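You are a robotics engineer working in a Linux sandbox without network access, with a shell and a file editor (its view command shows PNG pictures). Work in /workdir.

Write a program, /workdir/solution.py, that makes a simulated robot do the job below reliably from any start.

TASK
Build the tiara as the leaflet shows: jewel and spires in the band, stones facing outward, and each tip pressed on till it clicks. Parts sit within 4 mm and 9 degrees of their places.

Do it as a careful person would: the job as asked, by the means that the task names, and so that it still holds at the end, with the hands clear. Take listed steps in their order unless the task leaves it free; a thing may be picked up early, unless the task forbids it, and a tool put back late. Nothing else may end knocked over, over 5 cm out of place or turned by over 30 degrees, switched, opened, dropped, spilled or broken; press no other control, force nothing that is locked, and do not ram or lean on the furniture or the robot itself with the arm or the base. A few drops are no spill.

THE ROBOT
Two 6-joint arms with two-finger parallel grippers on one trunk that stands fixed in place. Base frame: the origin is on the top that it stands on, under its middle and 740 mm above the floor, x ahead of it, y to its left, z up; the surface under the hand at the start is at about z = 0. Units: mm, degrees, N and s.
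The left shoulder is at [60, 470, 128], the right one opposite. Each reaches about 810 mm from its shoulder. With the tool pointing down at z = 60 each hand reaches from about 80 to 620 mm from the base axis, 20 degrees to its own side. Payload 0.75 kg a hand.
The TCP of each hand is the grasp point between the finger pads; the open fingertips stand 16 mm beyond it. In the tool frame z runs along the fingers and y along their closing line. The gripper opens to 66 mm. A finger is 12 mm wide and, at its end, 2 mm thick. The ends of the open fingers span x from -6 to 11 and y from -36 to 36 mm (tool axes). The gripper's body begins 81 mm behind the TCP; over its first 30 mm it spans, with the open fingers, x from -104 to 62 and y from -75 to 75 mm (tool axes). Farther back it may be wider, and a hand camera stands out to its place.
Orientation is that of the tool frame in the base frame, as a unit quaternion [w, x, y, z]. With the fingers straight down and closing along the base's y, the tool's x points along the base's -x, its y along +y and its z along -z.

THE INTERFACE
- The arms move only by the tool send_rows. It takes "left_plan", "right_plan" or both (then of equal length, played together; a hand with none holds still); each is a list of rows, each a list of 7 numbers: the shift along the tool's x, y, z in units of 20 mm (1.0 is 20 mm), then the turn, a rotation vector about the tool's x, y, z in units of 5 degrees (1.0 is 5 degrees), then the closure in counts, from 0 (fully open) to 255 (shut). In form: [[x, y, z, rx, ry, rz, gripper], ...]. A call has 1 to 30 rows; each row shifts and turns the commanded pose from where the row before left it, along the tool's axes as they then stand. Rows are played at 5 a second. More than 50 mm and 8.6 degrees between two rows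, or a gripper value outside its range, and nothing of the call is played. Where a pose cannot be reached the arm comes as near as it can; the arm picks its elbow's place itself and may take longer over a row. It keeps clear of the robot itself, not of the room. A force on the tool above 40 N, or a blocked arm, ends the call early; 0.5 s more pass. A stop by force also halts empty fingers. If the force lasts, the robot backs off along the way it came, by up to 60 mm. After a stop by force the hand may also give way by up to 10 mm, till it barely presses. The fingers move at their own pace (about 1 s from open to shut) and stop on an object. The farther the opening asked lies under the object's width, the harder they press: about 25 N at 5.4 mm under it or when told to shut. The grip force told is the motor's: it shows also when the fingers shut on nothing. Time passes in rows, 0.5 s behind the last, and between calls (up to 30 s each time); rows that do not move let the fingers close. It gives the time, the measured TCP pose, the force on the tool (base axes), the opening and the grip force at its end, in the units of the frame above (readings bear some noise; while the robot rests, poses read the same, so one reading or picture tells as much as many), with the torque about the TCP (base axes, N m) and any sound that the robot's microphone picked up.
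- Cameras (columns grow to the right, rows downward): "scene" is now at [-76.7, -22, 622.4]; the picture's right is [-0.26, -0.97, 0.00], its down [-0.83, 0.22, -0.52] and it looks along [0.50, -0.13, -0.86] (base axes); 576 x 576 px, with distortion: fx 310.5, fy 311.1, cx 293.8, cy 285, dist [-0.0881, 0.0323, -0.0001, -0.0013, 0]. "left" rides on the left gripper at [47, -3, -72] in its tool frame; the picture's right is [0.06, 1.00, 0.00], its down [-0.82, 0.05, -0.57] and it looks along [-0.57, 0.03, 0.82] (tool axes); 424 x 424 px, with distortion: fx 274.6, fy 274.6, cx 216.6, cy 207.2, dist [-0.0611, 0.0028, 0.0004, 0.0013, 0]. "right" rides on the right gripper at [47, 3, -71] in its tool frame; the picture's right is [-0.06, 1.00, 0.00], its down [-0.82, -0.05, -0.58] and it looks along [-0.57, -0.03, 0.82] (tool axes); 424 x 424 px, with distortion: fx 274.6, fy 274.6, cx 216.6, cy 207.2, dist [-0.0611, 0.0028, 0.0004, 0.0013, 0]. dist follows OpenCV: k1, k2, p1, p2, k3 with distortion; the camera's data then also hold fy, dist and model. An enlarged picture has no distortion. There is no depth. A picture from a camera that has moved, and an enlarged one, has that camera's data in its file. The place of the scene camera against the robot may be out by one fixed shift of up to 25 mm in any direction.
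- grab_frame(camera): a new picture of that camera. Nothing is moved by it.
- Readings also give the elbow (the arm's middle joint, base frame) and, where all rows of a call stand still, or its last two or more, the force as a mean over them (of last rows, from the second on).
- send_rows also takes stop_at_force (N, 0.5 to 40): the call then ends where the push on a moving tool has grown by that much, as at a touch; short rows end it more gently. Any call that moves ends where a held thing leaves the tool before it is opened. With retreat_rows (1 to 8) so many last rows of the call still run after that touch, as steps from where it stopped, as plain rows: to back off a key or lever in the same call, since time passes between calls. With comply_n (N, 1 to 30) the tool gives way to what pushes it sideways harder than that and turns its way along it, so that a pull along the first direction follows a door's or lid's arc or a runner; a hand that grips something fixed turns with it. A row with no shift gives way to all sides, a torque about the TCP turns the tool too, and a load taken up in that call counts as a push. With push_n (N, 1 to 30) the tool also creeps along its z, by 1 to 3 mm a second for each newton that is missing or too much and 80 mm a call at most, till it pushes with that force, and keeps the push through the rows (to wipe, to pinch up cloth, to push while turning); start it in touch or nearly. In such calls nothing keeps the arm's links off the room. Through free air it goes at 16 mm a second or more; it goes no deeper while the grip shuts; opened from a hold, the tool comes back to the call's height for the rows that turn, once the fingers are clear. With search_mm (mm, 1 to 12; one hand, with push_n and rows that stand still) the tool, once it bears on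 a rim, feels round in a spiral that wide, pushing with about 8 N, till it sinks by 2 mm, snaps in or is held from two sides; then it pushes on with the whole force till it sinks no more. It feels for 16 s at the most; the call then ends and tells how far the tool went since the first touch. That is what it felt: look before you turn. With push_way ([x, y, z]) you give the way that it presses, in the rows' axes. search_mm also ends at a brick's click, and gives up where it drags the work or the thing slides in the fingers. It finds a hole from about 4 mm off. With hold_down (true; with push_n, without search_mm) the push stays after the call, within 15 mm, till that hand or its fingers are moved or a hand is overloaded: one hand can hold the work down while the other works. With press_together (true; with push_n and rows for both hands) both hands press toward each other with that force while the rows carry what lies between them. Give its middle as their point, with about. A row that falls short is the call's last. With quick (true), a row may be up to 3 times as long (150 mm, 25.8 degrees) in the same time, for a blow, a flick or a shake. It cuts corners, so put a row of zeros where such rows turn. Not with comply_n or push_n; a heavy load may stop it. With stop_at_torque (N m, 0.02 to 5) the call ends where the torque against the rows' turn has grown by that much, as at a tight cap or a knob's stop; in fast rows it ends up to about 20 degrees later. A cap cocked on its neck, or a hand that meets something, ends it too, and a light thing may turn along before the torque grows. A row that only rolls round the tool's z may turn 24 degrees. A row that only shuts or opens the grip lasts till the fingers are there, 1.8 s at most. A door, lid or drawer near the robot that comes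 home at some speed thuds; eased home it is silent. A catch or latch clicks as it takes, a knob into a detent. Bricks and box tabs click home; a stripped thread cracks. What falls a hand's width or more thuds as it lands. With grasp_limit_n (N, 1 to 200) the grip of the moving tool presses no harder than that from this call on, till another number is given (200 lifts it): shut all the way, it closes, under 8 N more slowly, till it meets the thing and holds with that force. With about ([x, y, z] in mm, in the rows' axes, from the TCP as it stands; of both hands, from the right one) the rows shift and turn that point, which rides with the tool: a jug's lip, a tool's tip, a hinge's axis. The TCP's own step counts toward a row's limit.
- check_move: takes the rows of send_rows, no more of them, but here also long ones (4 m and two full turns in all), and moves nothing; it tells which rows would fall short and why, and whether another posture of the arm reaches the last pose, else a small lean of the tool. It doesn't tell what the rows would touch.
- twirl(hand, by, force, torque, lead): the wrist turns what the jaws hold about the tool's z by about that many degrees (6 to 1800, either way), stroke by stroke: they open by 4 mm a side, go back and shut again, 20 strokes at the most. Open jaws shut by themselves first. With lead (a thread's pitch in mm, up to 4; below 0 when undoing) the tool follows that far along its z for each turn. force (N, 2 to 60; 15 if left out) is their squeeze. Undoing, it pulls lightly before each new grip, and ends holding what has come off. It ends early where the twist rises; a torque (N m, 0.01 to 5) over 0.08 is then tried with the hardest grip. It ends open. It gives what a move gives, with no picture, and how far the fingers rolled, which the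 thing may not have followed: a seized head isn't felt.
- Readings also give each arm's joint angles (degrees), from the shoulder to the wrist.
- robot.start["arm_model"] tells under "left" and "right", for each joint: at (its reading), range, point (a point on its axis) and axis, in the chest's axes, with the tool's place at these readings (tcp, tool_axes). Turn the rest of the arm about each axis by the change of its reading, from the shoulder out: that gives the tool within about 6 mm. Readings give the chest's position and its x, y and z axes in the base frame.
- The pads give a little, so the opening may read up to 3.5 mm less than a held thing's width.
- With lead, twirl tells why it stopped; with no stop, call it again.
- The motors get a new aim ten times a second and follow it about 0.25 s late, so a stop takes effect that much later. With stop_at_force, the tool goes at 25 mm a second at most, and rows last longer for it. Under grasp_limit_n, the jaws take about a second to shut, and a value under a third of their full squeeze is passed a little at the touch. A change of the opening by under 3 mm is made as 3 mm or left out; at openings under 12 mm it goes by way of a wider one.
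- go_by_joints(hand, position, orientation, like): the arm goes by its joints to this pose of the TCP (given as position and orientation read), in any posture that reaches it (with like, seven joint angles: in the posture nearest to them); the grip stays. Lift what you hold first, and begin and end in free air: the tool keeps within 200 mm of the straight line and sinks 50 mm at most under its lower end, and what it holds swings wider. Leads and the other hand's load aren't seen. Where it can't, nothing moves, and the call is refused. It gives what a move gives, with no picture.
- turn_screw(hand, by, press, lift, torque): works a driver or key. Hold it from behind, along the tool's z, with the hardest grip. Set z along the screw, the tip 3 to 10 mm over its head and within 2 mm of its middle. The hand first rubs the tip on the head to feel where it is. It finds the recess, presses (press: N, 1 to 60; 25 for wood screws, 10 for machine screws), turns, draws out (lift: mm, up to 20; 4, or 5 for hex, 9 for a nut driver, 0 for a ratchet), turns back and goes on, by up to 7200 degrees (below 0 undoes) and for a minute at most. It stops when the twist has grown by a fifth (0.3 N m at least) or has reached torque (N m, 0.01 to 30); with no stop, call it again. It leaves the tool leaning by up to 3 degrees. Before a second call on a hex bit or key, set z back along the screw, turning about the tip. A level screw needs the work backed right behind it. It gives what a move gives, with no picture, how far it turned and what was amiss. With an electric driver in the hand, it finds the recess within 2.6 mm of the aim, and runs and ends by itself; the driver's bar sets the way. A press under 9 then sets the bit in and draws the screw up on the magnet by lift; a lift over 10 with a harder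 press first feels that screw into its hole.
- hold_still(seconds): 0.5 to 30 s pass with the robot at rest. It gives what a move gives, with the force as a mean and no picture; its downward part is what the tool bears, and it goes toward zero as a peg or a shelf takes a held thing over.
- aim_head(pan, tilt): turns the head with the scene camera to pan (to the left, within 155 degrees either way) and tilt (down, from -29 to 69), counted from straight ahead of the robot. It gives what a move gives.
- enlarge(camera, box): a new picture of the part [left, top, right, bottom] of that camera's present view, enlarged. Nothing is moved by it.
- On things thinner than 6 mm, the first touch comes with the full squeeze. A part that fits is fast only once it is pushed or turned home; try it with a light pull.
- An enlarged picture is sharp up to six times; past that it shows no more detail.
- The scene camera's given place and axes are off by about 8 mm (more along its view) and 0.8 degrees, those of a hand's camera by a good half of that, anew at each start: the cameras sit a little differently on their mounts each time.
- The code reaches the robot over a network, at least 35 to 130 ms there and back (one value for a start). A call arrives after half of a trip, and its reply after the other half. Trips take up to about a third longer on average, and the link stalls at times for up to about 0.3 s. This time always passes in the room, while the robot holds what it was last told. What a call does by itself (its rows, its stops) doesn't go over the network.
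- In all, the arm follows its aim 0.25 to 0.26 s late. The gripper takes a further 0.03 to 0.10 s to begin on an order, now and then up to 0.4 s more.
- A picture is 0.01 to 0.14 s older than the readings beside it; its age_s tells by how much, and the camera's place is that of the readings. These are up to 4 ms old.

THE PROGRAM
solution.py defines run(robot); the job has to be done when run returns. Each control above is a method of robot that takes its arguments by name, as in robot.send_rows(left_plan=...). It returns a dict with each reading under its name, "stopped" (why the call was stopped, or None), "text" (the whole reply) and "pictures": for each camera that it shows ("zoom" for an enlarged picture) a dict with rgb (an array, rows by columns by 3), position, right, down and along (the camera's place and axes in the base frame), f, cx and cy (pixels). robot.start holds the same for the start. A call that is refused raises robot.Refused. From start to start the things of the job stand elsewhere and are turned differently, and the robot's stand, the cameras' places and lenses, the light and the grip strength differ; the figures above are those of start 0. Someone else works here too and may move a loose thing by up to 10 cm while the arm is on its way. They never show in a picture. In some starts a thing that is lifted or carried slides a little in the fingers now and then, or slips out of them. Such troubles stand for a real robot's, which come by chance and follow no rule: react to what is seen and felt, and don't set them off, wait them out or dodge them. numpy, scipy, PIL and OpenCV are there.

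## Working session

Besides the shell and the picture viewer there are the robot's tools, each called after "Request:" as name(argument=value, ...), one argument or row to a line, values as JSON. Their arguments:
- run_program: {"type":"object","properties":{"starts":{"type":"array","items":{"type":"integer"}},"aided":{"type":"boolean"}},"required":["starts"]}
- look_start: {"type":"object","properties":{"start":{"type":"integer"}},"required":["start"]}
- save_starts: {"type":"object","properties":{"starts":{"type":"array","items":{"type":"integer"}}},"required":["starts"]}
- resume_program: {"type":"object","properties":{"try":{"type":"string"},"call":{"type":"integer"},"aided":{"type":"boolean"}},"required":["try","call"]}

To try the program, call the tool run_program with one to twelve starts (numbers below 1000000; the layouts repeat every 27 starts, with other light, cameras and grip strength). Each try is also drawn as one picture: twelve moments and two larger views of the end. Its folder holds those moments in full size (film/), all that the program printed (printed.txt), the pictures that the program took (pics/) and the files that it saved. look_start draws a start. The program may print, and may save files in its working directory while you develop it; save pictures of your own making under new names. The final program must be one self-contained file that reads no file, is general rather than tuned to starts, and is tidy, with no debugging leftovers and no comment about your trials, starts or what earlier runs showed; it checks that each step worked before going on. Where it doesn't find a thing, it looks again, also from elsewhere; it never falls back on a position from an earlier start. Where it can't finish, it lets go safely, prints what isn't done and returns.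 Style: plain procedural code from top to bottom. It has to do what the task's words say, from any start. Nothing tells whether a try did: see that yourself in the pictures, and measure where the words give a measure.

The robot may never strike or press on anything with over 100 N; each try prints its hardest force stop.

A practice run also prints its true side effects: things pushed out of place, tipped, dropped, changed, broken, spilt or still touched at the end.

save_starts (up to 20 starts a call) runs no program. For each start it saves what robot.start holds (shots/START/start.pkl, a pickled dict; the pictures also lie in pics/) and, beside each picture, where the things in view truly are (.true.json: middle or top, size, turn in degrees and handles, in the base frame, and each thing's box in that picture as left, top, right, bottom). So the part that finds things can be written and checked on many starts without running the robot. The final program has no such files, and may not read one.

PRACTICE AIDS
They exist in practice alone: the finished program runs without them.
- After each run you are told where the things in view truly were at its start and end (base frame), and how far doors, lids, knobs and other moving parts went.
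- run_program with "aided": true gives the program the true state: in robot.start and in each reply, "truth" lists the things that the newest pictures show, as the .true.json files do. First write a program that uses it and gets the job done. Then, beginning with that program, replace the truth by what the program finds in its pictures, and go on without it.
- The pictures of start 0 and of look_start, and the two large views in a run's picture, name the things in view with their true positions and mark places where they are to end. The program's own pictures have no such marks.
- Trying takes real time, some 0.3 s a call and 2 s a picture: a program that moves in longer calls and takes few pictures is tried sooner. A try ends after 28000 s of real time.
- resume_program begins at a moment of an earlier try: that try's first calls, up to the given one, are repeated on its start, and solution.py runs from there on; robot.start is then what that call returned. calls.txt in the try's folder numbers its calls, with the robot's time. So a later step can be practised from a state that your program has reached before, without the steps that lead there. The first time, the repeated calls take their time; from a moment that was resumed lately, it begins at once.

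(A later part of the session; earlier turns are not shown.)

```bash
cd /workdir && ls && wc -l src/* && cat build.sh && cat src/00_head.py src/05_shapes.py src/06_parts.py
```

```text
__pycache__
build.sh
cal1.py
cal2.py
cal3.py
cal_0.pkl
cal_10.pkl
cal_17.pkl
dyn.py
e10.py
e2.py
e3.py
e4.py
e4b.py
e5.py
e6.py
e7.py
e8.py
e9.py
exp_base.py
kin.py
o1.txt
o2.txt
pics
runs
shots
solution.py
src
src_019
start0
t1.py
t10.py
t11.py
t12.py
t13.py
t14.py
t15.py
t16.py
t17.py
t2.py
t3.py
t4.py
t5.py
t6.py
t7.py
t8.py
t9.py
tools
v
    94 src/00_head.py
    60 src/05_shapes.py
    71 src/06_parts.py
   180 src/10_arm.py
    86 src/20_cam.py
   157 src/30_cal.py
   129 src/40_fit.py
   126 src/50_room.py
   321 src/55_find.py
   146 src/60_move.py
   221 src/65_plan.py
    79 src/70_setup.py
   250 src/80_work.py
    92 src/90_main.py
    33 src/dbg.py
  2045 total
#!/bin/bash
# usage: build.sh [experiment files]  -> solution.py with debugging
cd /workdir; cat src/[0-9]*.py src/dbg.py "$@" > solution.py; python -m py_compile solution.py
"""Builds the tiara: jewel and spires go into the band, then the tips are pressed on.

Poses are 4x4 matrices in the base frame; lengths are in mm and angles in degrees.
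"""
from types import SimpleNamespace as Record

import cv2
import numpy as np
from scipy.ndimage import gaussian_filter1d
from scipy.optimize import linear_sum_assignment
from scipy.sparse.csgraph import dijkstra
from scipy.spatial import ConvexHull, cKDTree
from scipy.spatial.transform import Rotation

X, Y, Z = np.eye(3)
RAD = np.pi / 180


class Trouble(Exception):
    """A step that can't be completed."""


# ---------------------------------------------------------------- geometry

def unit(v):
    v = np.asarray(v, float)
    return v / np.maximum(np.linalg.norm(v, axis=-1, keepdims=True), 1e-12)


def heading(azimuth):
    return np.array([np.cos(azimuth * RAD), np.sin(azimuth * RAD), 0.0])


def azimuth_of(v):
    return np.arctan2(v[1], v[0]) / RAD


def wrap(angle):
    return (angle + 180) % 360 - 180


def pose(position=(0, 0, 0), turn=(0, 0, 0)):
    """The pose with this position and this rotation vector."""
    t = np.eye(4)
    t[:3, :3] = cv2.Rodrigues(np.asarray(turn, float) * RAD)[0]
    t[:3, 3] = position
    return t


def frame(position, x, z):
    """The pose with its z axis along z and its x axis as near to x as may be."""
    z = unit(z)
    y = unit(np.cross(z, x))
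    t = np.eye(4)
    t[:3] = np.column_stack([np.cross(y, z), y, z, position])
    return t


def inverse(t):
    return np.linalg.inv(t)


def carry(t, points):
    return np.asarray(points, float) @ t[:3, :3].T + t[:3, 3]


def turn_of(t):
    return Rotation.from_matrix(t[:3, :3]).as_rotvec() / RAD


def shifted(t, shift):
    return pose(shift) @ t


def gap_between(a, b):
    """Shift and turn, in base axes, that take pose a to pose b."""
    return np.r_[b[:3, 3] - a[:3, 3], turn_of(b @ inverse(a))]


def is_near(a, b, shift, turn):
    """Whether two poses differ by less than this shift and this turn."""
    return (np.linalg.norm(gap_between(a, b).reshape(2, 3), axis=1) < (shift, turn)).all()


def nudged(t, step):
    """Pose t after a shift and a turn about its own origin, both in base axes."""
    return pose(t[:3, 3] + step[:3], step[3:]) @ shifted(t, -t[:3, 3])


def tool_pose(position, azimuth, lean=0.0):
    """The tool pointing down, its camera toward azimuth and its body leaning to that side."""
    return pose(position, Z * azimuth) @ pose(turn=Y * lean) @ pose(turn=X * 180)


# ---------------------------------------------------------------- shapes
# A shape is a set of convex solids. It keeps their planes, points along their edges (to find it in
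# pictures), each with the two faces that meet there, and points all over it (to keep clear of it).

def convex(corners):
    hull = ConvexHull(corners)
    planes = hull.equations[np.unique(hull.equations.round(4) + 0.0, axis=0, return_index=True)[1]]
    edges = [(*hull.points[np.delete(hull.simplices[i], k)], hull.equations[i, :3], hull.equations[j, :3])
             for i, others in enumerate(hull.neighbors) for k, j in enumerate(others)
             if i < j and hull.equations[i, :3] @ hull.equations[j, :3] < 0.9999]
    middle = (hull.min_bound + hull.max_bound) / 2
    return Record(planes=planes, edges=edges, middle=middle, radius=np.linalg.norm(hull.points - middle, axis=1).max())


def distance_to(solid, points):
    """A lower bound of the distance; below zero inside the solid."""
    return (points @ solid.planes[:, :3].T + solid.planes[:, 3]).max(-1)


def shape(corner_sets, outlines=(), spacing=0.6):
    """The union of these solids, with outlines (corners, normal) drawn on its faces."""
    solids = [convex(corners) for corners in corner_sets]
    edges = [edge for solid in solids for edge in solid.edges]
    edges += [(a, b, normal, normal) for corners, normal in outlines for a, b in zip(corners, np.roll(corners, 1, 0))]
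    starts, ends, first, second = np.array(edges).transpose(1, 0, 2)
    lengths = np.linalg.norm(ends - starts, axis=1)
    counts = np.maximum(np.round(lengths / spacing), 1).astype(int)
    edge = np.repeat(np.arange(len(edges)), counts)
    share = np.concatenate([(np.arange(count) + 0.5) / count for count in counts])
    points = starts[edge] + share[:, None] * (ends - starts)[edge]
    faces = np.stack([first, second], 1)[edge]
    bend = (first * second).sum(1)[edge]
    keep = np.ones(len(points), bool)
    for solid in solids:
        for side in (0, 1):
            beyond = points + 0.1 * faces[:, side] - 0.06 * unit(faces[:, 1 - side] - bend[:, None] * faces[:, side])
            keep &= distance_to(solid, beyond) > 0
    low, high = points.min(0), points.max(0)
    cloud = points[np.unique(np.round(points / (4 * spacing)), axis=0, return_index=True)[1]]
    return Record(solids=solids, points=points[keep], tangents=unit(ends - starts)[edge][keep], faces=faces[keep],
                  crease=((bend < 0.6) | (bend > 0.9999))[keep], cloud=cloud, middle=(low + high) / 2,
                  half=(high - low) / 2)


def box(x, y, z):
    return np.array([(a, b, c) for a in x for b in y for c in z], float)


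def rectangle(half_x, half_y, z):
    return np.array([(half_x, half_y, z), (-half_x, half_y, z), (-half_x, -half_y, z), (half_x, -half_y, z)], float)


def lathed(profile, facets=20):
    return np.array([radius * heading(360 * k / facets) + z * Z for radius, z in profile for k in range(facets)])


def plate(profile, half_thickness):
    return np.vstack([rectangle(half_thickness, half_width, z) for half_width, z in profile])


# ---------------------------------------------------------------- the kit and the hand
# The jewel and the spires have their origin under the tab and their stones toward x. A tip has its
# origin under the collar. The band has its origin under the ring's centre and its front toward x.

SOCKET_TOP, SEAT, HOLDER_TOP, HOLDER_SEAT, PIN = 17.1, 4.0, 14.1, 2.2, 6.0
SOCKETS = {k: pose(turn=Z * 22 * k) @ pose((72, 0, 0)) for k in range(-4, 5)} | {'front': pose((81.25, 0, 0))}
HEIGHTS = {'front jewel': 38.4, 'tallest spire': 87.2, 'tall spire': 74.7, 'medium spire': 64.5,
           'short spire': 55.6, 'shortest spire': 46.6, 'crystal tip': 17.0, 'pearl tip': 15.3}
SPIRES = ('tallest spire', 'tall spire', 'medium spire', 'short spire', 'shortest spire')
FLATS = ('front jewel', *SPIRES)
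TIPS = ('crystal tip', 'pearl tip')
INSERTIONS = [('front jewel', 'front')] + [(SPIRES[abs(k)], k) for k in (0, 1, -1, 2, -2, 3, -3, 4, -4)]
PRESSINGS = [('crystal tip', k) for k in (0, 2, -2, 4, -4)] + [('pearl tip', k) for k in (1, -1, 3, -3)]
NOWHERE = pose(-500 * Z)
HOLDERS = [pose((-69.8 + 68 * row, 70 - 47 * column, 0), Z * 180)
           for row, columns in enumerate((4, 4, 2)) for column in range(columns)]
PEGS = [pose((x, y, 0)) for x in (-60, 0, 60) for y in (-50, 0, 50)]


def band_shape():
    def wall(angles, radius, height):
        return [[heading(angle) * r + Z * z for angle in pair for r in (radius - 1.85, radius + 1.85)
                 for z in (0, height)] for pair in zip(angles, angles[1:])]
    solids = [carry(socket, box((-4.65, 4.65), (-7.15, 7.15), (0, SOCKET_TOP))) for socket in SOCKETS.values()]
    solids += wall(np.arange(-88, 89, 22), 74.3, 15)
    solids += wall(np.linspace(90, 146, 5), 73.8, 9) + wall(np.linspace(-90, -146, 5), 73.8, 9)
    return shape(solids, [(carry(socket, rectangle(3.37, 5.85, SOCKET_TOP)), Z) for socket in SOCKETS.values()])


def spire_shape(height):
    top = height - PIN
    outline = zip((6.85, 10.5, 7.6, 4.0), 13.8 + (top - 13.8) * np.array([0, 0.39, 0.72, 1]))
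    return shape([plate(outline, 1.95), plate([(4.6, 0), (4.6, 14)], 1.95),
                  lathed([(1.55, top - 1), (1.55, height - 1), (0.95, height)], 12)])


def jewel_shape():
    stone = carry(pose((0, 0, 26), Y * 90), lathed([(9.9, 1.9), (5.5, 7)], 12))
    return shape([plate([(5.1, 13.6), (12.4, 20.9), (12.4, 31.1), (5.1, 38.4)], 2), stone,
                  plate([(4.6, 0), (4.6, 14)], 1.95)])


def tip_shape(profile):
    return shape([lathed([(5, 0), (5, 3)]), lathed(profile)], [(lathed([(2.8, 0)]), -Z)])


SHAPES = {name: spire_shape(HEIGHTS[name]) for name in SPIRES} | {
    'front jewel': jewel_shape(), 'band': band_shape(),
    'crystal tip': tip_shape([(4.6, 2.8), (6.92, 5.25), (6.92, 12.8), (5, 15.8), (0.2, 17.1)]),
    'pearl tip': tip_shape([(4.6, 2.8), (7, 5), (7, 11), (5.4, 14), (2.2, 15.3)]),
    'holder': shape([box((-5.5, 5.5), (-8.1, 8.1), (0, HOLDER_TOP))], [(rectangle(2.4, 5.2, HOLDER_TOP), Z)]),
    'peg': shape([lathed([(5.5, 0), (5.5, 4)]), lathed([(1.4, 3), (1.4, 9)], 8)])}

FINGER_END = np.array([3.55, 0, 15.5])
FINGER_SECTIONS = [[(-1.5, 0, 15.5), (8.6, 0, 15.5), (-1.5, 1.65, 15.5), (8.6, 1.65, 15.5)],
                   [(-15.3, 4.1, -22), (15.8, 4.1, -22), (-18, 15.8, -22), (17, 15.8, -22)],
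                   box((-28, 26), (6.5, 29), [-45]), box((-30, 32), (6.5, 31), [-78])]
FINGER_TIP = shape([np.vstack(FINGER_SECTIONS[:2])])
FINGER_ROOT = shape([np.vstack(FINGER_SECTIONS[1:])], spacing=2)
SIDE_CAMERA = [(x, y, z) for x, z in ((-100, -92), (-114, -118), (-55, -148), (-44, -118)) for y in (-27, 27)]
HAND = shape([box((-33, 29), (-81, 81), (-105, -74)), box((25, 67), (-16, 16), (-102, -69)), SIDE_CAMERA,
              box((-44, 44), (-44, 44), (-225, -100))], spacing=4)
FOREARM = shape([box((-33, 33), (-45, 45), (-33, 290))], spacing=6)
UPPER_ARM = shape([carry(pose(turn=Y * 11.2), lathed([(45, 150), (62, 290), (62, 320), (30, 360)], 12))], spacing=6)


def thing(name, at, form=None):
    return Record(name=name, pose=at, shape=form or SHAPES[name], host=None, socket=None,
                  missing=False, laid_out=False)
```

```bash
cd /workdir && cat src/10_arm.py src/20_cam.py
```

```text
# ---------------------------------------------------------------- arms

JOINT_AXES = (Z, Y, Y, Z, Y, Z)
JOINT_READINGS = [0, 1, 3, 4, 5, 6]
COMPLIANCE = np.array([0, 0.105, 0.105, 0.6, 0.37, 0])      # degrees for each N m
FRICTION = np.array([0.27, 0.21, 0.15, 0.11, 0.10, 0.29])   # degrees, without load
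LOAD_FRICTION = np.array([0, 0.05, 0.05, 0.12, 0.08, 0])    # degrees for each N m
FULL_OPENING = 66.5


def picture_pose(picture):
    return frame(picture['position'], picture['right'], picture['along'])


def make_arm(robot, name):
    """An arm's links, from its model. Joint angles of the left arm are mirrored into those of a right one."""
    start = robot.start
    model = start['arm_model'][name]
    sign = 1 if name == 'right' else -1
    mirror = np.array([sign, 1, 1, sign, 1, sign])
    q = np.array(model['at'])[JOINT_READINGS] * mirror
    point = np.array(model['point'])
    upper = pose(turn=-Y * q[1])[:3, :3] @ pose(turn=-Z * q[0])[:3, :3] @ (point[3] - point[1])
    links = [point[1] + np.round(start['chest position']), 0 * Z, upper * [1, 0, 1],
             Z * np.linalg.norm(point[5] - point[3]), 0 * Z, 0 * Z, Z * np.linalg.norm(model['tcp'] - point[5])]
    arm = Record(name=name, mirror=mirror, links=[pose(link) for link in links], q=q, grip=0, opening=FULL_OPENING,
                 bias=np.full(6, 0.06), bias_variance=np.full(6, 0.02), load=None)
    arm.bent_links = list(arm.links)
    take_readings(arm, start)
    arm.aim = arm.q.copy()
    arm.given_mount = inverse(chain(arm.links, arm.q)[-1]) @ picture_pose(start['pictures'][name])
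    arm.mount = arm.given_mount
    return arm


def chain(links, q):
    """The frames of the six joints, each before its own turn, and that of the tool."""
    frames = [links[0]]
    for axis, angle, link in zip(JOINT_AXES, q, links[1:]):
        frames.append(frames[-1] @ pose(turn=axis * angle) @ link)
    return frames


def jacobian(frames, point):
    """How a point that rides on the tool shifts and turns with each degree of each joint."""
    axes = np.array([f[:3, :3] @ axis for f, axis in zip(frames, JOINT_AXES)])
    origins = np.array([f[:3, 3] for f in frames[:6]])
    return np.vstack([np.cross(axes, point - origins).T * RAD, axes.T])


def nominal_joints(arm, target):
    """Joint angles for a pose as the motors read it, with the elbow up, or None if it is out of reach."""
    upper, fore = arm.links[2][:3, 3], arm.links[3][2, 3]
    wrist = target[:3, 3] - target[:3, 2] * arm.links[6][2, 3] - arm.links[0][:3, 3]
    length, span = np.linalg.norm(upper), np.linalg.norm(wrist)
    if not 40 < span < length + fore - 1:
        return None
    rise = np.arctan2(np.hypot(wrist[0], wrist[1]), wrist[2])
    shoulder = rise - np.arccos((length ** 2 + span ** 2 - fore ** 2) / (2 * length * span))
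    bend = np.pi - np.arccos((length ** 2 + fore ** 2 - span ** 2) / (2 * length * fore))
    offset = np.arctan2(upper[0], upper[2])
    q = np.array([np.arctan2(wrist[1], wrist[0]), shoulder - offset, bend + offset]) / RAD
    r = (pose(turn=Z * q[0]) @ pose(turn=Y * (q[1] + q[2])))[:3, :3].T @ target[:3, :3]
    return np.r_[q, np.array([np.arctan2(r[1, 2], r[0, 2]), np.arccos(np.clip(r[2, 2], -1, 1)),
                              np.arctan2(r[2, 1], -r[2, 0])]) / RAD]


def joints_for(arm, target, near=None):
    """Joint readings at which the tool truly has this pose, or None."""
    q = nominal_joints(arm, target) if near is None else near
    if q is None:
        return None
    for _ in range(12):
        frames = chain(arm.bent_links, q)
        miss = gap_between(frames[-1], target)
        if np.abs(miss).max() < 0.02:
            return q
        step = np.linalg.lstsq(jacobian(frames, frames[-1][:3, 3]), miss, rcond=1e-4)[0]
        q = q + step / max(1, np.abs(step).max() / 15)
    return None


def tool_of(arm, q=None):
    return chain(arm.bent_links, arm.q if q is None else q)[-1]


def take_readings(arm, reply):
    """Merges the rounded readings of joints, elbow and tool into finer joint angles."""
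    name = arm.name
    arm.readings = list(reply[name + '_joint angles'])
    q = np.array(arm.readings)[JOINT_READINGS] * arm.mirror
    frames = chain(arm.links, q)
    tool, elbow = frames[-1][:3, 3], frames[2][:3, 3]
    rows = np.vstack([np.eye(6) / 0.035, jacobian(frames, tool)[:3] / 0.08,
                      jacobian(frames, elbow)[:3] * [1, 1, 0, 0, 0, 0] / 0.1])
    misses = np.r_[np.zeros(6), (reply[name + '_position'] - tool) / 0.08, (reply[name + '_elbow'] - elbow) / 0.1]
    arm.q = q + np.linalg.lstsq(rows, misses, rcond=None)[0]
    arm.opening = reply[name + '_width']
    arm.force = np.array(reply[name + '_force'])


def play(cell, arm, aims, opening=None, **options):
    """Sends the motors through these joint aims, one row each. Tells why the arm stopped early, if it did."""
    if opening is not None:
        arm.grip = int(np.clip(round(255 * (1 - opening / FULL_OPENING)), 0, 255))
    rows, last = [], chain(arm.links, arm.aim)[-1]
    for aim in aims:
        target = chain(arm.links, aim)[-1]
        step = inverse(last) @ target
        rows.append([*map(float, step[:3, 3] / 20), *map(float, turn_of(step) / 5), arm.grip])
        last = target
    for first in range(0, len(rows), 30):
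        reply = cell.robot.send_rows(**{arm.name + '_plan': rows[first:first + 30]}, **options)
        for each in cell.arms:
            take_readings(each, reply)
        arm.aim = aims[min(first + 30, len(rows)) - 1].copy()
        cell.reply = reply
        cell.sounds += str(reply.get('heard', ''))
        log_move(cell, arm, reply)  #DBG
        if reply['stopped']:
            arm.aim = aim_for(arm, arm.q, 0, 0)
            return reply['stopped']
    return None


def align_aim(cell, arm):
    """Gives the motors the pose that they are believed to aim at, since rows only add to their aim."""
    target = chain(arm.links, arm.aim)[-1]
    orientation = np.roll(Rotation.from_matrix(target[:3, :3]).as_quat(), 1)
    try:
        reply = cell.robot.go_by_joints(hand=arm.name, position=target[:3, 3].tolist(),
                                        orientation=orientation.tolist(), like=arm.readings)
    except cell.robot.Refused as refusal:
        note('REFUSED', refusal)  #DBG
        return
    take_readings(arm, reply)
    log_move(cell, arm, reply)  #DBG


def in_steps(arm, start, end, stride):
    """Joint aims from start to end, so close that the tool goes about stride mm at most in a row."""
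    frames = chain(arm.links, (start + end) / 2)
    change = jacobian(frames, frames[-1][:3, 3]) @ (end - start)
    turn = np.abs(end - start)
    count = max(np.linalg.norm(change[:3]) / stride, turn[:3].max() / stride * 8,
                (np.linalg.norm(change[3:]) + turn.max()) / 2 / min(6, stride / 2))
    return list(np.linspace(start, end, int(count) + 2)[1:])


def aim_for(arm, q, way, push):
    """The aim at which the soft joints come to rest at q, going this way and pushing down with this force."""
    frames = chain(arm.links, q)
    elbow, wrist, hand, finger = (-jacobian(frames, point)[2] / RAD / 1000 for point in (
        frames[2][:3, 3], frames[4][:3, 3], *carry(frames[6], [-115 * Z, 12 * Z])))
    torque = 11.3 * elbow * [1, 1, 1, 0, 0, 0] + 4.5 * wrist + 12 * hand - push * finger
    way = np.clip(way + push * finger * 4, -1, 1) if push else way
    return q - arm.bias - COMPLIANCE * torque + (FRICTION + LOAD_FRICTION * np.abs(torque)) * way


def follow(cell, arm, path, strides=30, opening=None, free=True, push=0.0):
    """Moves through these joint readings. In free air it learns from where the joints come to rest."""
    aims, last, here = [], arm.aim, arm.q
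    for q, stride in zip(path, np.broadcast_to(strides, len(path))):
        way = np.clip((q - here) / 0.06, -1, 1)
        aim = aim_for(arm, q, way, push)
        aims += in_steps(arm, last, aim, stride) + [aim] * int(stride > 15)
        last, here = aim, q
    if play(cell, arm, aims + [last], opening):
        align_aim(cell, arm)
        raise Trouble('the %s arm was stopped: %s' % (arm.name, cell.reply['stopped']))
    if free and not is_near(tool_of(arm), tool_of(arm, here), 14, 3.5):
        note('SHORT', arm.q - here)  #DBG
        arm.aim = aim_for(arm, arm.q, 0, 0)
        align_aim(cell, arm)
        raise Trouble('the %s arm fell short of its goal' % arm.name)
    arm.bias_variance = np.minimum(arm.bias_variance + 0.0005 + len(aims) * 0.0002, 0.02)
    if free:
        gain = (np.abs(way) == 1) * arm.bias_variance / (arm.bias_variance + 0.02)
        arm.bias = np.clip(arm.bias + gain * (arm.q - here), -0.6, 0.7)
        arm.bias_variance = arm.bias_variance * (1 - gain)
# ---------------------------------------------------------------- cameras

def project(view, points):
    p = carry(inverse(view.pose), points)
    return p[..., :2] / np.maximum(p[..., 2:], 1) * view.f + view.centre


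def rays(view, pixels):
    flat = (np.asarray(pixels, float) - view.centre) / view.f
    return unit(np.concatenate([flat, np.ones_like(flat[..., :1])], -1) @ view.pose[:3, :3].T)


def on_level(view, pixels, z):
    """Where the lines of sight through these pixels meet the level plane at height z."""
    ray, eye = rays(view, pixels), view.pose[:3, 3]
    return eye + ray * (z - eye[2]) / np.minimum(ray[..., 2:], -1e-3)


def sample(image, pixels):
    flat = np.asarray(pixels, np.float32).reshape(-1, 2)
    width = min(len(flat), 1024) or 1
    grid = np.vstack([flat, np.zeros((-len(flat) % width + width, 2), np.float32)]).reshape(-1, width, 2)
    values = cv2.remap(image, grid, None, cv2.INTER_LINEAR, borderMode=cv2.BORDER_REPLICATE)
    return values.reshape(-1, *image.shape[2:])[:len(flat)].reshape(np.shape(pixels)[:-1] + image.shape[2:])


def in_picture(view, pixels, margin=4):
    return ((pixels > margin) & (pixels < len(view.rgb) - 1 - margin)).all(-1)


def camera_pose(cell, arm, q=None):
    """Where the arm's camera truly is; with no arm, the scene camera."""
    return cell.scene_pose if arm is None else tool_of(arm, q) @ arm.mount


def look(cell, arm, point=None, span=0.0):
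    """A picture without distortion: the whole view, or enlarged to span mm around a point."""
    name = arm.name if arm else 'scene'
    lens = cell.robot.start['pictures'][name]
    size = len(lens['rgb'])
    box = [0, 0, size, size]
    if point is not None:
        p = carry(inverse(camera_pose(cell, arm)), point)
        flat = p[:2] / max(p[2], 1)
        radius = min(flat @ flat, 1.5)
        middle = flat * (1 + lens['dist'][0] * radius + lens['dist'][1] * radius ** 2) * lens['f']
        half = np.clip(span / 2 * lens['f'] / max(p[2], 1), size / 12, size / 2)
        middle = np.clip(middle + [lens['cx'], lens['cy']], half, size - half)
        box = [int(round(edge)) for edge in (*(middle - half), *(middle + half))]
    picture = cell.robot.enlarge(camera=name, box=box)['pictures']['zoom']
    view = Record(arm=arm, rgb=np.asarray(picture['rgb'], np.float32), f=picture['f'], q=None, gradients=None,
                  centre=np.array([picture['cx'], picture['cy']]), wood=wood_hue(np.asarray(lens['rgb']) + 6.0))
    if arm:
        view.q = joints_for(Record(bent_links=arm.links), picture_pose(picture) @ inverse(arm.given_mount), arm.q)
        view.q = arm.q if view.q is None else view.q
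    view.pose = camera_pose(cell, arm, view.q)
    view.limbs = [limb for each in cell.arms for limb in limbs(each) if each is not arm or limb.name == 'finger']
    log_view(cell, view)  #DBG
    return view


def wood_hue(rgb):
    """The blueness of the table's wood, the least blue of the bright things in a wide picture, and its brightness."""
    blue, light = np.log(rgb[..., 2] / rgb[..., 0]), rgb.mean(2)
    bright = light >= min(80, np.percentile(light, 90))
    wood = np.percentile(blue[bright], 10)
    return wood, np.median(light[bright & (blue <= wood + 0.1)])


def hue_maps(view):
    """How much bluer than the table's wood each pixel is, and how bright against that wood."""
    rgb = cv2.GaussianBlur(view.rgb, (0, 0), 1.0) + 6
    blue, light = wood_hue(rgb)
    return np.log(rgb[..., 2] / rgb[..., 0]) - blue, rgb.mean(2) / light


def colours(view):
    """For each pixel, from 0 to 1: whether it is pink, and whether it is white or silver."""
    red, green, blue = np.log(cv2.GaussianBlur(view.rgb, (0, 0), 1.0) + 6).transpose(2, 0, 1)
    pink = np.clip(np.minimum(red - green - 0.3, red + blue - 2 * green - 0.1) / 0.2, 0, 1)
    bluer = blue - red - view.wood[0]
    lighter = green - np.log(view.wood[1])
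    pale = np.clip(np.min([bluer - 0.08, 0.75 - bluer, lighter - bluer + 1.2], axis=0) / 0.12, 0, 1)
    return np.dstack([pink, pale * (1 - pink)])
```

```bash
cd /workdir && cat src/30_cal.py src/40_fit.py
```

```text
# ---------------------------------------------------------------- calibration
# One Kalman filter holds the places of the three mats, the scene camera's error and, for each arm,
# a small shift and turn at every joint, at the tool and at the camera. It is fed with the mats' edges.

MAT_TOP = 8.0
MAT_HALF_SIZES = np.array([[105.9, 90.9], [105.9, 95.9], [105.9, 75.9]])
SPIRE_MAT, BAND_MAT, TIP_MAT = range(3)
ERRORS_AT = {'scene': slice(9, 15), 'left': slice(15, 63), 'right': slice(63, 111)}


def start_filter(cell):
    spread = np.tile([0.35] * 3 + [0.06] * 3, (8, 1))
    spread[0] = [0.9] * 3 + [0.4] * 3
    spread[7] = [4.0] * 3 + [0.35] * 3
    for joint, axis in enumerate(JOINT_AXES):
        spread[joint, 3:] += axis * (0.45 if joint < 3 else 2.0)
    cell.state = np.zeros(111)
    cell.covariance = np.diag(np.r_[[30, 30, 3] * 3, [15] * 3, [0.8] * 3, spread.ravel(), spread.ravel()] ** 2)
    use_state(cell, cell.state)


def use_state(cell, state):
    cell.state = state
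    cell.mats = [pose((x, y, MAT_TOP), Z * yaw) for x, y, yaw in state[:9].reshape(3, 3)]
    cell.scene_pose = cell.scene_given @ pose(*state[9:15].reshape(2, 3))
    for arm in cell.arms:
        errors = [pose(*error) for error in state[ERRORS_AT[arm.name]].reshape(8, 2, 3)]
        arm.bent_links = [link @ error for link, error in zip(arm.links, errors)]
        arm.mount = arm.given_mount @ errors[7]


def camera_sensitivity(cell, view):
    """How the camera of this view shifts and turns with each number of the filter's state."""
    frames = [view.pose] if view.arm is None else chain(view.arm.bent_links, view.q) + [view.pose]
    blocks = []
    for f in frames:
        axes = f[:3, :3]
        blocks.append(np.block([[axes, np.cross(axes.T, view.pose[:3, 3] - f[:3, 3]).T * RAD], [0 * axes, axes]]))
    matrix = np.zeros((6, len(cell.state)))
    matrix[:, ERRORS_AT[view.arm.name if view.arm else 'scene']] = np.hstack(blocks)
    return matrix


def pixel_rates(view, points, normals, pivot):
    """How far the points move along their normals in the picture when they shift, or turn about the pivot."""
    p = carry(inverse(view.pose), points)
    inward = -(normals * p[:, :2]).sum(1) / p[:, 2]
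    rate = np.column_stack([normals, inward]) @ view.pose[:3, :3].T * view.f / p[:, 2:]
    return np.hstack([rate, np.cross(points - pivot, rate) * RAD])


def felt_mask(view):
    blue, light = hue_maps(view)
    return (blue > 0.45) & (light < 0.68) & (light > 0.15), (blue < 0.25) & (light > 0.28)


def felt_border(view):
    """Pixels where felt meets wood, with their normals toward the wood."""
    felt, wood = felt_mask(view)
    felt = cv2.morphologyEx(felt.astype(np.uint8), cv2.MORPH_OPEN, np.ones((3, 3)))
    outlines = cv2.findContours(felt, cv2.RETR_EXTERNAL, cv2.CHAIN_APPROX_NONE)[0]
    pixels = np.vstack([np.zeros((1, 2))] + [line[::2, 0] for line in outlines if len(line) > 60])
    soft = cv2.GaussianBlur(felt.astype(np.float32), (0, 0), 2.5)
    normals = -unit(sample(np.dstack([cv2.Sobel(soft, -1, 1, 0), cv2.Sobel(soft, -1, 0, 1)]), pixels))
    steps = np.arange(-3, 4.01, 0.5)
    red = sample(cv2.GaussianBlur(view.rgb[..., 0], (0, 0), 0.8), pixels[:, None] + steps[:, None] * normals[:, None])
    slope = red[:, 2:] - red[:, :-2]
    weight = np.maximum(slope - 0.6 * slope.max(1, keepdims=True), 0) + 1e-9
    pixels = pixels + normals * ((weight * steps[1:-1]).sum(1) / weight.sum(1))[:, None]
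    keep = in_picture(view, pixels, 6) & (slope.max(1) > 8) & (np.abs(steps[1:-1][slope.argmax(1)] - 0.5) < 2.6)
    keep &= sample(wood.astype(np.float32), pixels + 2.5 * normals) > 0.4
    return pixels[keep], normals[keep]


def border_misses(cell, view, pixels, normals, reach):
    """Pairs border pixels with the mats' sides: their distances, and how these change with camera and mats."""
    corners = np.array([[1, 1, 0], [-1, 1, 0], [-1, -1, 0], [1, -1, 0]])
    starts = np.array([carry(mat, corners * [*half, 0]) for mat, half in zip(cell.mats, MAT_HALF_SIZES)])
    sides = (np.roll(starts, -1, 1) - starts).reshape(-1, 3)
    starts = starts.reshape(-1, 3)
    share = ((on_level(view, pixels, MAT_TOP)[:, None] - starts) * sides).sum(2) / (sides ** 2).sum(1)
    nearest = starts + np.clip(share, 0, 1)[..., None] * sides
    seen = project(view, nearest)
    outward = unit(project(view, nearest + sides / 500) - seen) @ [[0, 1], [-1, 0]]
    distance = np.linalg.norm(pixels[:, None] - seen, axis=2) + 1e3 * ((outward * normals[:, None]).sum(2) < 0.85)
    index = np.flatnonzero(distance.min(1) < reach)
    side = distance[index].argmin(1)
    points, outward = nearest[index, side], outward[index, side]
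    by_mats = np.zeros((len(index), len(cell.state)))
    for m, mat in enumerate(cell.mats):
        rates = pixel_rates(view, points, outward, mat[:3, 3])[:, [0, 1, 5]]
        by_mats[:, 3 * m:3 * m + 3] = rates * (side // 4 == m)[:, None]
    misses = ((pixels[index] - seen[index, side]) * outward).sum(1)
    return misses, -pixel_rates(view, points, outward, view.pose[:3, 3]), by_mats


def calibrate(cell, view, reaches=(60, 40, 25, 15, 8, 4, 2.5, 1.5, 1.2)):
    """Updates the filter with the mats' edges in this view, if they fit. Tells whether they did."""
    pixels, normals = felt_border(view)
    spots = on_level(view, pixels, MAT_TOP)
    near = np.any([(np.abs(carry(inverse(mat), spots)[:, :2]) < half + 60).all(1)
                   for mat, half in zip(cell.mats, MAT_HALF_SIZES)], axis=0)
    pixels, normals = pixels[near], normals[near]
    if len(pixels) < 60:
        return False
    prior, count = cell.state, len(cell.state)
    information = np.zeros((count + 6, count + 6))
    information[:count, :count] = np.linalg.inv(cell.covariance)
    information[count:, count:] = np.diag(np.array([0.15] * 3 + [0.02] * 3) ** -2.0)
    change = np.zeros(count + 6)
    for reach in reaches:
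        view.pose = nudged(camera_pose(cell, view.arm, view.q), change[count:])
        misses, by_camera, by_mats = border_misses(cell, view, pixels, normals, reach)
        rows = np.hstack([by_camera @ camera_sensitivity(cell, view) + by_mats, by_camera])
        noise = max(reach / 3, 0.6)
        weights = 1 / (noise ** 2 + 4 * misses ** 2)
        total = information + rows.T @ (rows * weights[:, None])
        change = np.linalg.solve(total, rows.T @ (weights * (misses + rows @ change)))
        use_state(cell, prior + change[:count])
    surprise = change @ information @ change
    good = len(misses) > max(50, 0.55 * len(pixels)) and surprise < 45
    note('cal', view.arm and view.arm.name, len(misses), len(pixels), 'rms %.2f surprise %.1f' % (misses.std() if len(misses) else 0, surprise), good)  #DBG
    if good:
        cell.covariance = np.linalg.inv(total)[:count, :count]
    else:
        use_state(cell, prior)
    view.pose = camera_pose(cell, view.arm, view.q)
    return good


def top_view(view, image, z, x_range, y_range, grain=1.0):
    """The image laid out on the level plane at height z, with the base coordinates of its cells."""
    x, y = np.meshgrid(np.arange(*x_range, grain), np.arange(*y_range, grain), indexing='ij')
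    points = np.dstack([x, y, np.full_like(x, z)])
    pixels = project(view, points)
    inside = in_picture(view, pixels, 1)
    return sample(image, pixels) * inside.reshape(inside.shape + (1,) * (image.ndim - 2)), points


def find_mats(cell):
    """Finds the three felt mats, which lie side by side, in the scene picture."""
    view = look(cell, None)
    felt, points = top_view(view, felt_mask(view)[0].astype(np.float32), MAT_TOP, (20, 560), (-650, 350))
    felt = cv2.morphologyEx((felt > 0.5).astype(np.uint8), cv2.MORPH_OPEN, np.ones((3, 3)))
    felt = cv2.morphologyEx(felt, cv2.MORPH_CLOSE, np.ones((11, 11)))
    count, labels, stats, _ = cv2.connectedComponentsWithStats(felt)
    found = []
    for label in 1 + np.argsort(-stats[1:, cv2.CC_STAT_AREA]):
        (x, y), sides, yaw = cv2.minAreaRect(points[labels == label][:, :2].astype(np.float32))
        if 120 < min(sides) and max(sides) < 250 and len(found) < 3:
            found.append([x, y, (yaw + 45) % 90 - 45])
    if len(found) < 3:
        return False
    use_state(cell, np.r_[np.ravel(sorted(found, key=lambda mat: -mat[1])), cell.state[9:]])
    return calibrate(cell, view, (12, 8, 5, 3, 2, 1.5, 1.2))


# ---------------------------------------------------------------- finding a known shape by its edges

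def hidden(points, eye, things, margin):
    """Which points the things, grown by the margin, hide from the eye."""
    result = np.zeros(len(points), bool)
    if not len(points):
        return result
    middle = points.mean(0)
    axis, radius = unit(middle - eye), np.linalg.norm(points - middle, axis=1).max()
    for thing in things:
        offset = carry(thing.pose, thing.shape.middle) - eye
        if np.linalg.norm(offset - axis * (offset @ axis)) > radius + np.linalg.norm(thing.shape.half):
            continue
        back = inverse(thing.pose)
        local, source = carry(back, points), carry(back, eye)
        sight = unit(local - source)
        for solid in thing.shape.solids:
            near = np.flatnonzero(np.linalg.norm(np.cross(sight, solid.middle - source), axis=1) < solid.radius + 2)
            if len(near):
                at_point = local[near] @ solid.planes[:, :3].T + solid.planes[:, 3] - margin
                slope = solid.planes[:, :3] @ source + solid.planes[:, 3] - margin - at_point + 1e-9
                crossing = -at_point / slope
                enter = np.where(slope < 0, crossing, 0).max(1)
                result[near] |= np.maximum(enter, 0) < np.where(slope > 0, crossing, 1).min(1).clip(None, 1)
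    return result


def visible_edges(view, thing, others):
    """Indices of the thing's edge points that should show in this view."""
    form, eye = thing.shape, view.pose[:3, 3]
    facing = (form.faces * unit(carry(inverse(thing.pose), eye) - form.points)[:, None]).sum(2)
    index = np.flatnonzero((facing.max(1) > 0) & ((facing.min(1) < 0) | form.crease))
    index = index[in_picture(view, project(view, carry(thing.pose, form.points[index])))]
    index = index[::len(index) // 700 + 1]
    points = carry(thing.pose, form.points[index])
    return index[~hidden(points, eye, [thing], -0.03) & ~hidden(points, eye, others + view.limbs, 0.3)]


def edge_peaks(view, pixels, normals, reach):
    """The strength (0 to 1) and the exact offset of edges along each pixel's normal, at every whole offset."""
    if view.gradients is None:
        soft = cv2.GaussianBlur(np.sqrt(view.rgb + 10) * 22, (0, 0), 0.9)
        gx, gy = cv2.Sobel(soft, -1, 1, 0) / 8, cv2.Sobel(soft, -1, 0, 1) / 8
        view.gradients = np.dstack([(gx * gx).mean(2), (gx * gy).mean(2), (gy * gy).mean(2)])
    steps = np.arange(-reach - 1, reach + 2)
    xx, xy, yy = sample(view.gradients, pixels[:, None] + steps[:, None] * normals[:, None]).transpose(2, 0, 1)
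    nx, ny = normals.T[..., None]
    across = np.maximum(xx * nx * nx + 2 * xy * nx * ny + yy * ny * ny, 0)
    clarity = np.clip((across - 4 * (xx + yy - across)) / (across + 12), 0, 1)[:, 1:-1]
    before, here, after = (np.sqrt(across[:, k:len(steps) - 2 + k]) for k in range(3))
    offsets = steps[1:-1] + np.clip((after - before) / (4 * here - 2 * before - 2 * after + 1e-6), -0.5, 0.5)
    return clarity * (here > before) * (here >= after), offsets


def edge_table(views, thing, indices, spread, slack, reach=None):
    """Edges near the thing's outline in all views, and how the outline moves with each unknown."""
    rates, places = [], []
    for k, (view, index) in enumerate(zip(views, indices)):
        points = carry(thing.pose, thing.shape.points[index])
        pixels = project(view, points)
        ahead = project(view, points + 0.1 * thing.shape.tangents[index] @ thing.pose[:3, :3].T)
        normals = unit(ahead - pixels) @ [[0, 1], [-1, 0]]
        rate = np.zeros((len(index), spread.shape[1] + 2 * len(views)))
        rate[:, :spread.shape[1]] = pixel_rates(view, points, normals, thing.pose[:3, 3]) @ spread
        scale = view.f / np.linalg.norm(thing.pose[:3, 3] - view.pose[:3, 3])
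        rate[:, spread.shape[1] + 2 * k:][:, :2] = normals * scale * slack
        rates.append(rate)
        places.append((view, pixels, normals))
    rates = np.vstack(rates)
    reach = reach or int(min(3 * np.linalg.norm(rates, axis=1).max() + 4, 90))
    strengths, offsets = zip(*[edge_peaks(*place, reach) for place in places])
    return rates, np.vstack(strengths), np.vstack(offsets)


def settle(rates, strengths, offsets, guess, base, widths):
    """Pulls the outline onto the nearest edges. The unknowns count from base, in units of their spread."""
    rows = np.arange(len(rates))
    for width in widths:
        misses = offsets - (rates @ guess)[:, None]
        fitness = strengths * np.exp(-0.5 * (misses / width) ** 2)
        best = fitness.argmax(1)
        weights = fitness[rows, best] / (2 * width ** 2 + 1)
        total = rates.T @ (rates * weights[:, None]) + np.eye(len(guess))
        guess = guess + np.linalg.solve(total, rates.T @ (weights * misses[rows, best]) - guess - base)
    return guess, fitness.max(1), total


def freedom(axes, shifts, turns, pivot=(0, 0, 0)):
    """The ways in which a pose may be off: shifts along and turns about the axes, round a pivot offset from it."""
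    axes = axes[:3, :3]
    return np.block([[axes * shifts, np.cross(pivot, axes.T).T * RAD * turns], [0 * axes, axes * turns]])


def fit(views, thing, others, spread, slack=0.15):
    """Moves the thing to where its edges show in the views. Gives the share of them that is borne out."""
    others, thing.support = [each for each in others if each is not thing], 0.0
    indices = [visible_edges(view, thing, others) for view in views]
    if sum(map(len, indices)) < 12:
        return 0.0
    rates, strengths, offsets = edge_table(views, thing, indices, spread, slack)
    reach, size = strengths.shape[1] // 2, rates.shape[1]
    width = max(reach / 14, 1.2)
    few = np.arange(0, len(rates), len(rates) // 200 + 1)
    blurred = np.minimum(gaussian_filter1d(strengths[few], width, axis=1) * width * 2.5, 1)
    blurred[:, [0, -1]] = 0
    guesses = np.random.default_rng(0).normal(size=(3000, size)) * np.linspace(0, 1.3, 3000)[:, None] ** 0.25
    columns = np.clip(np.rint(guesses @ rates[few].T).astype(int) + reach, 0, 2 * reach)
    scores = blurred[np.arange(len(few)), columns].mean(1)
    trials = [settle(rates, strengths, offsets, guesses[k], 0, np.geomspace(2 * width, 1.2, 6))
              for k in [0, *np.argsort(-scores)[:7]]]
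    step = max(trials, key=lambda trial: trial[1].mean() - 0.002 * trial[0] @ trial[0])[0]
    start, unknowns, count = thing.pose, np.zeros(size), spread.shape[1]
    for widths in ((2.5, 1.8, 1.3), (1.5, 1.1, 1.0)):
        unknowns[:count] += step[:count]
        thing.pose = nudged(start, spread @ unknowns[:count])
        indices = [visible_edges(view, thing, others) for view in views]
        if sum(map(len, indices)) < 12:
            return 0.0
        table = edge_table(views, thing, indices, spread, slack, int(6 + 40 * slack))
        step, fitness, total = settle(*table, step * (np.arange(size) >= count), unknowns, widths)
    thing.pose = nudged(start, spread @ (unknowns + step)[:count])
    for view, slip in zip(views, step[count:].reshape(-1, 2) * slack):
        view.slip = slip
    thing.doubt = spread @ np.linalg.inv(total)[:count, :count] @ spread.T
    thing.support = (fitness - 0.25).sum()
    log_fit(views, thing, indices, fitness, start, step[count:] * slack)  #DBG
    return fitness.mean()
```

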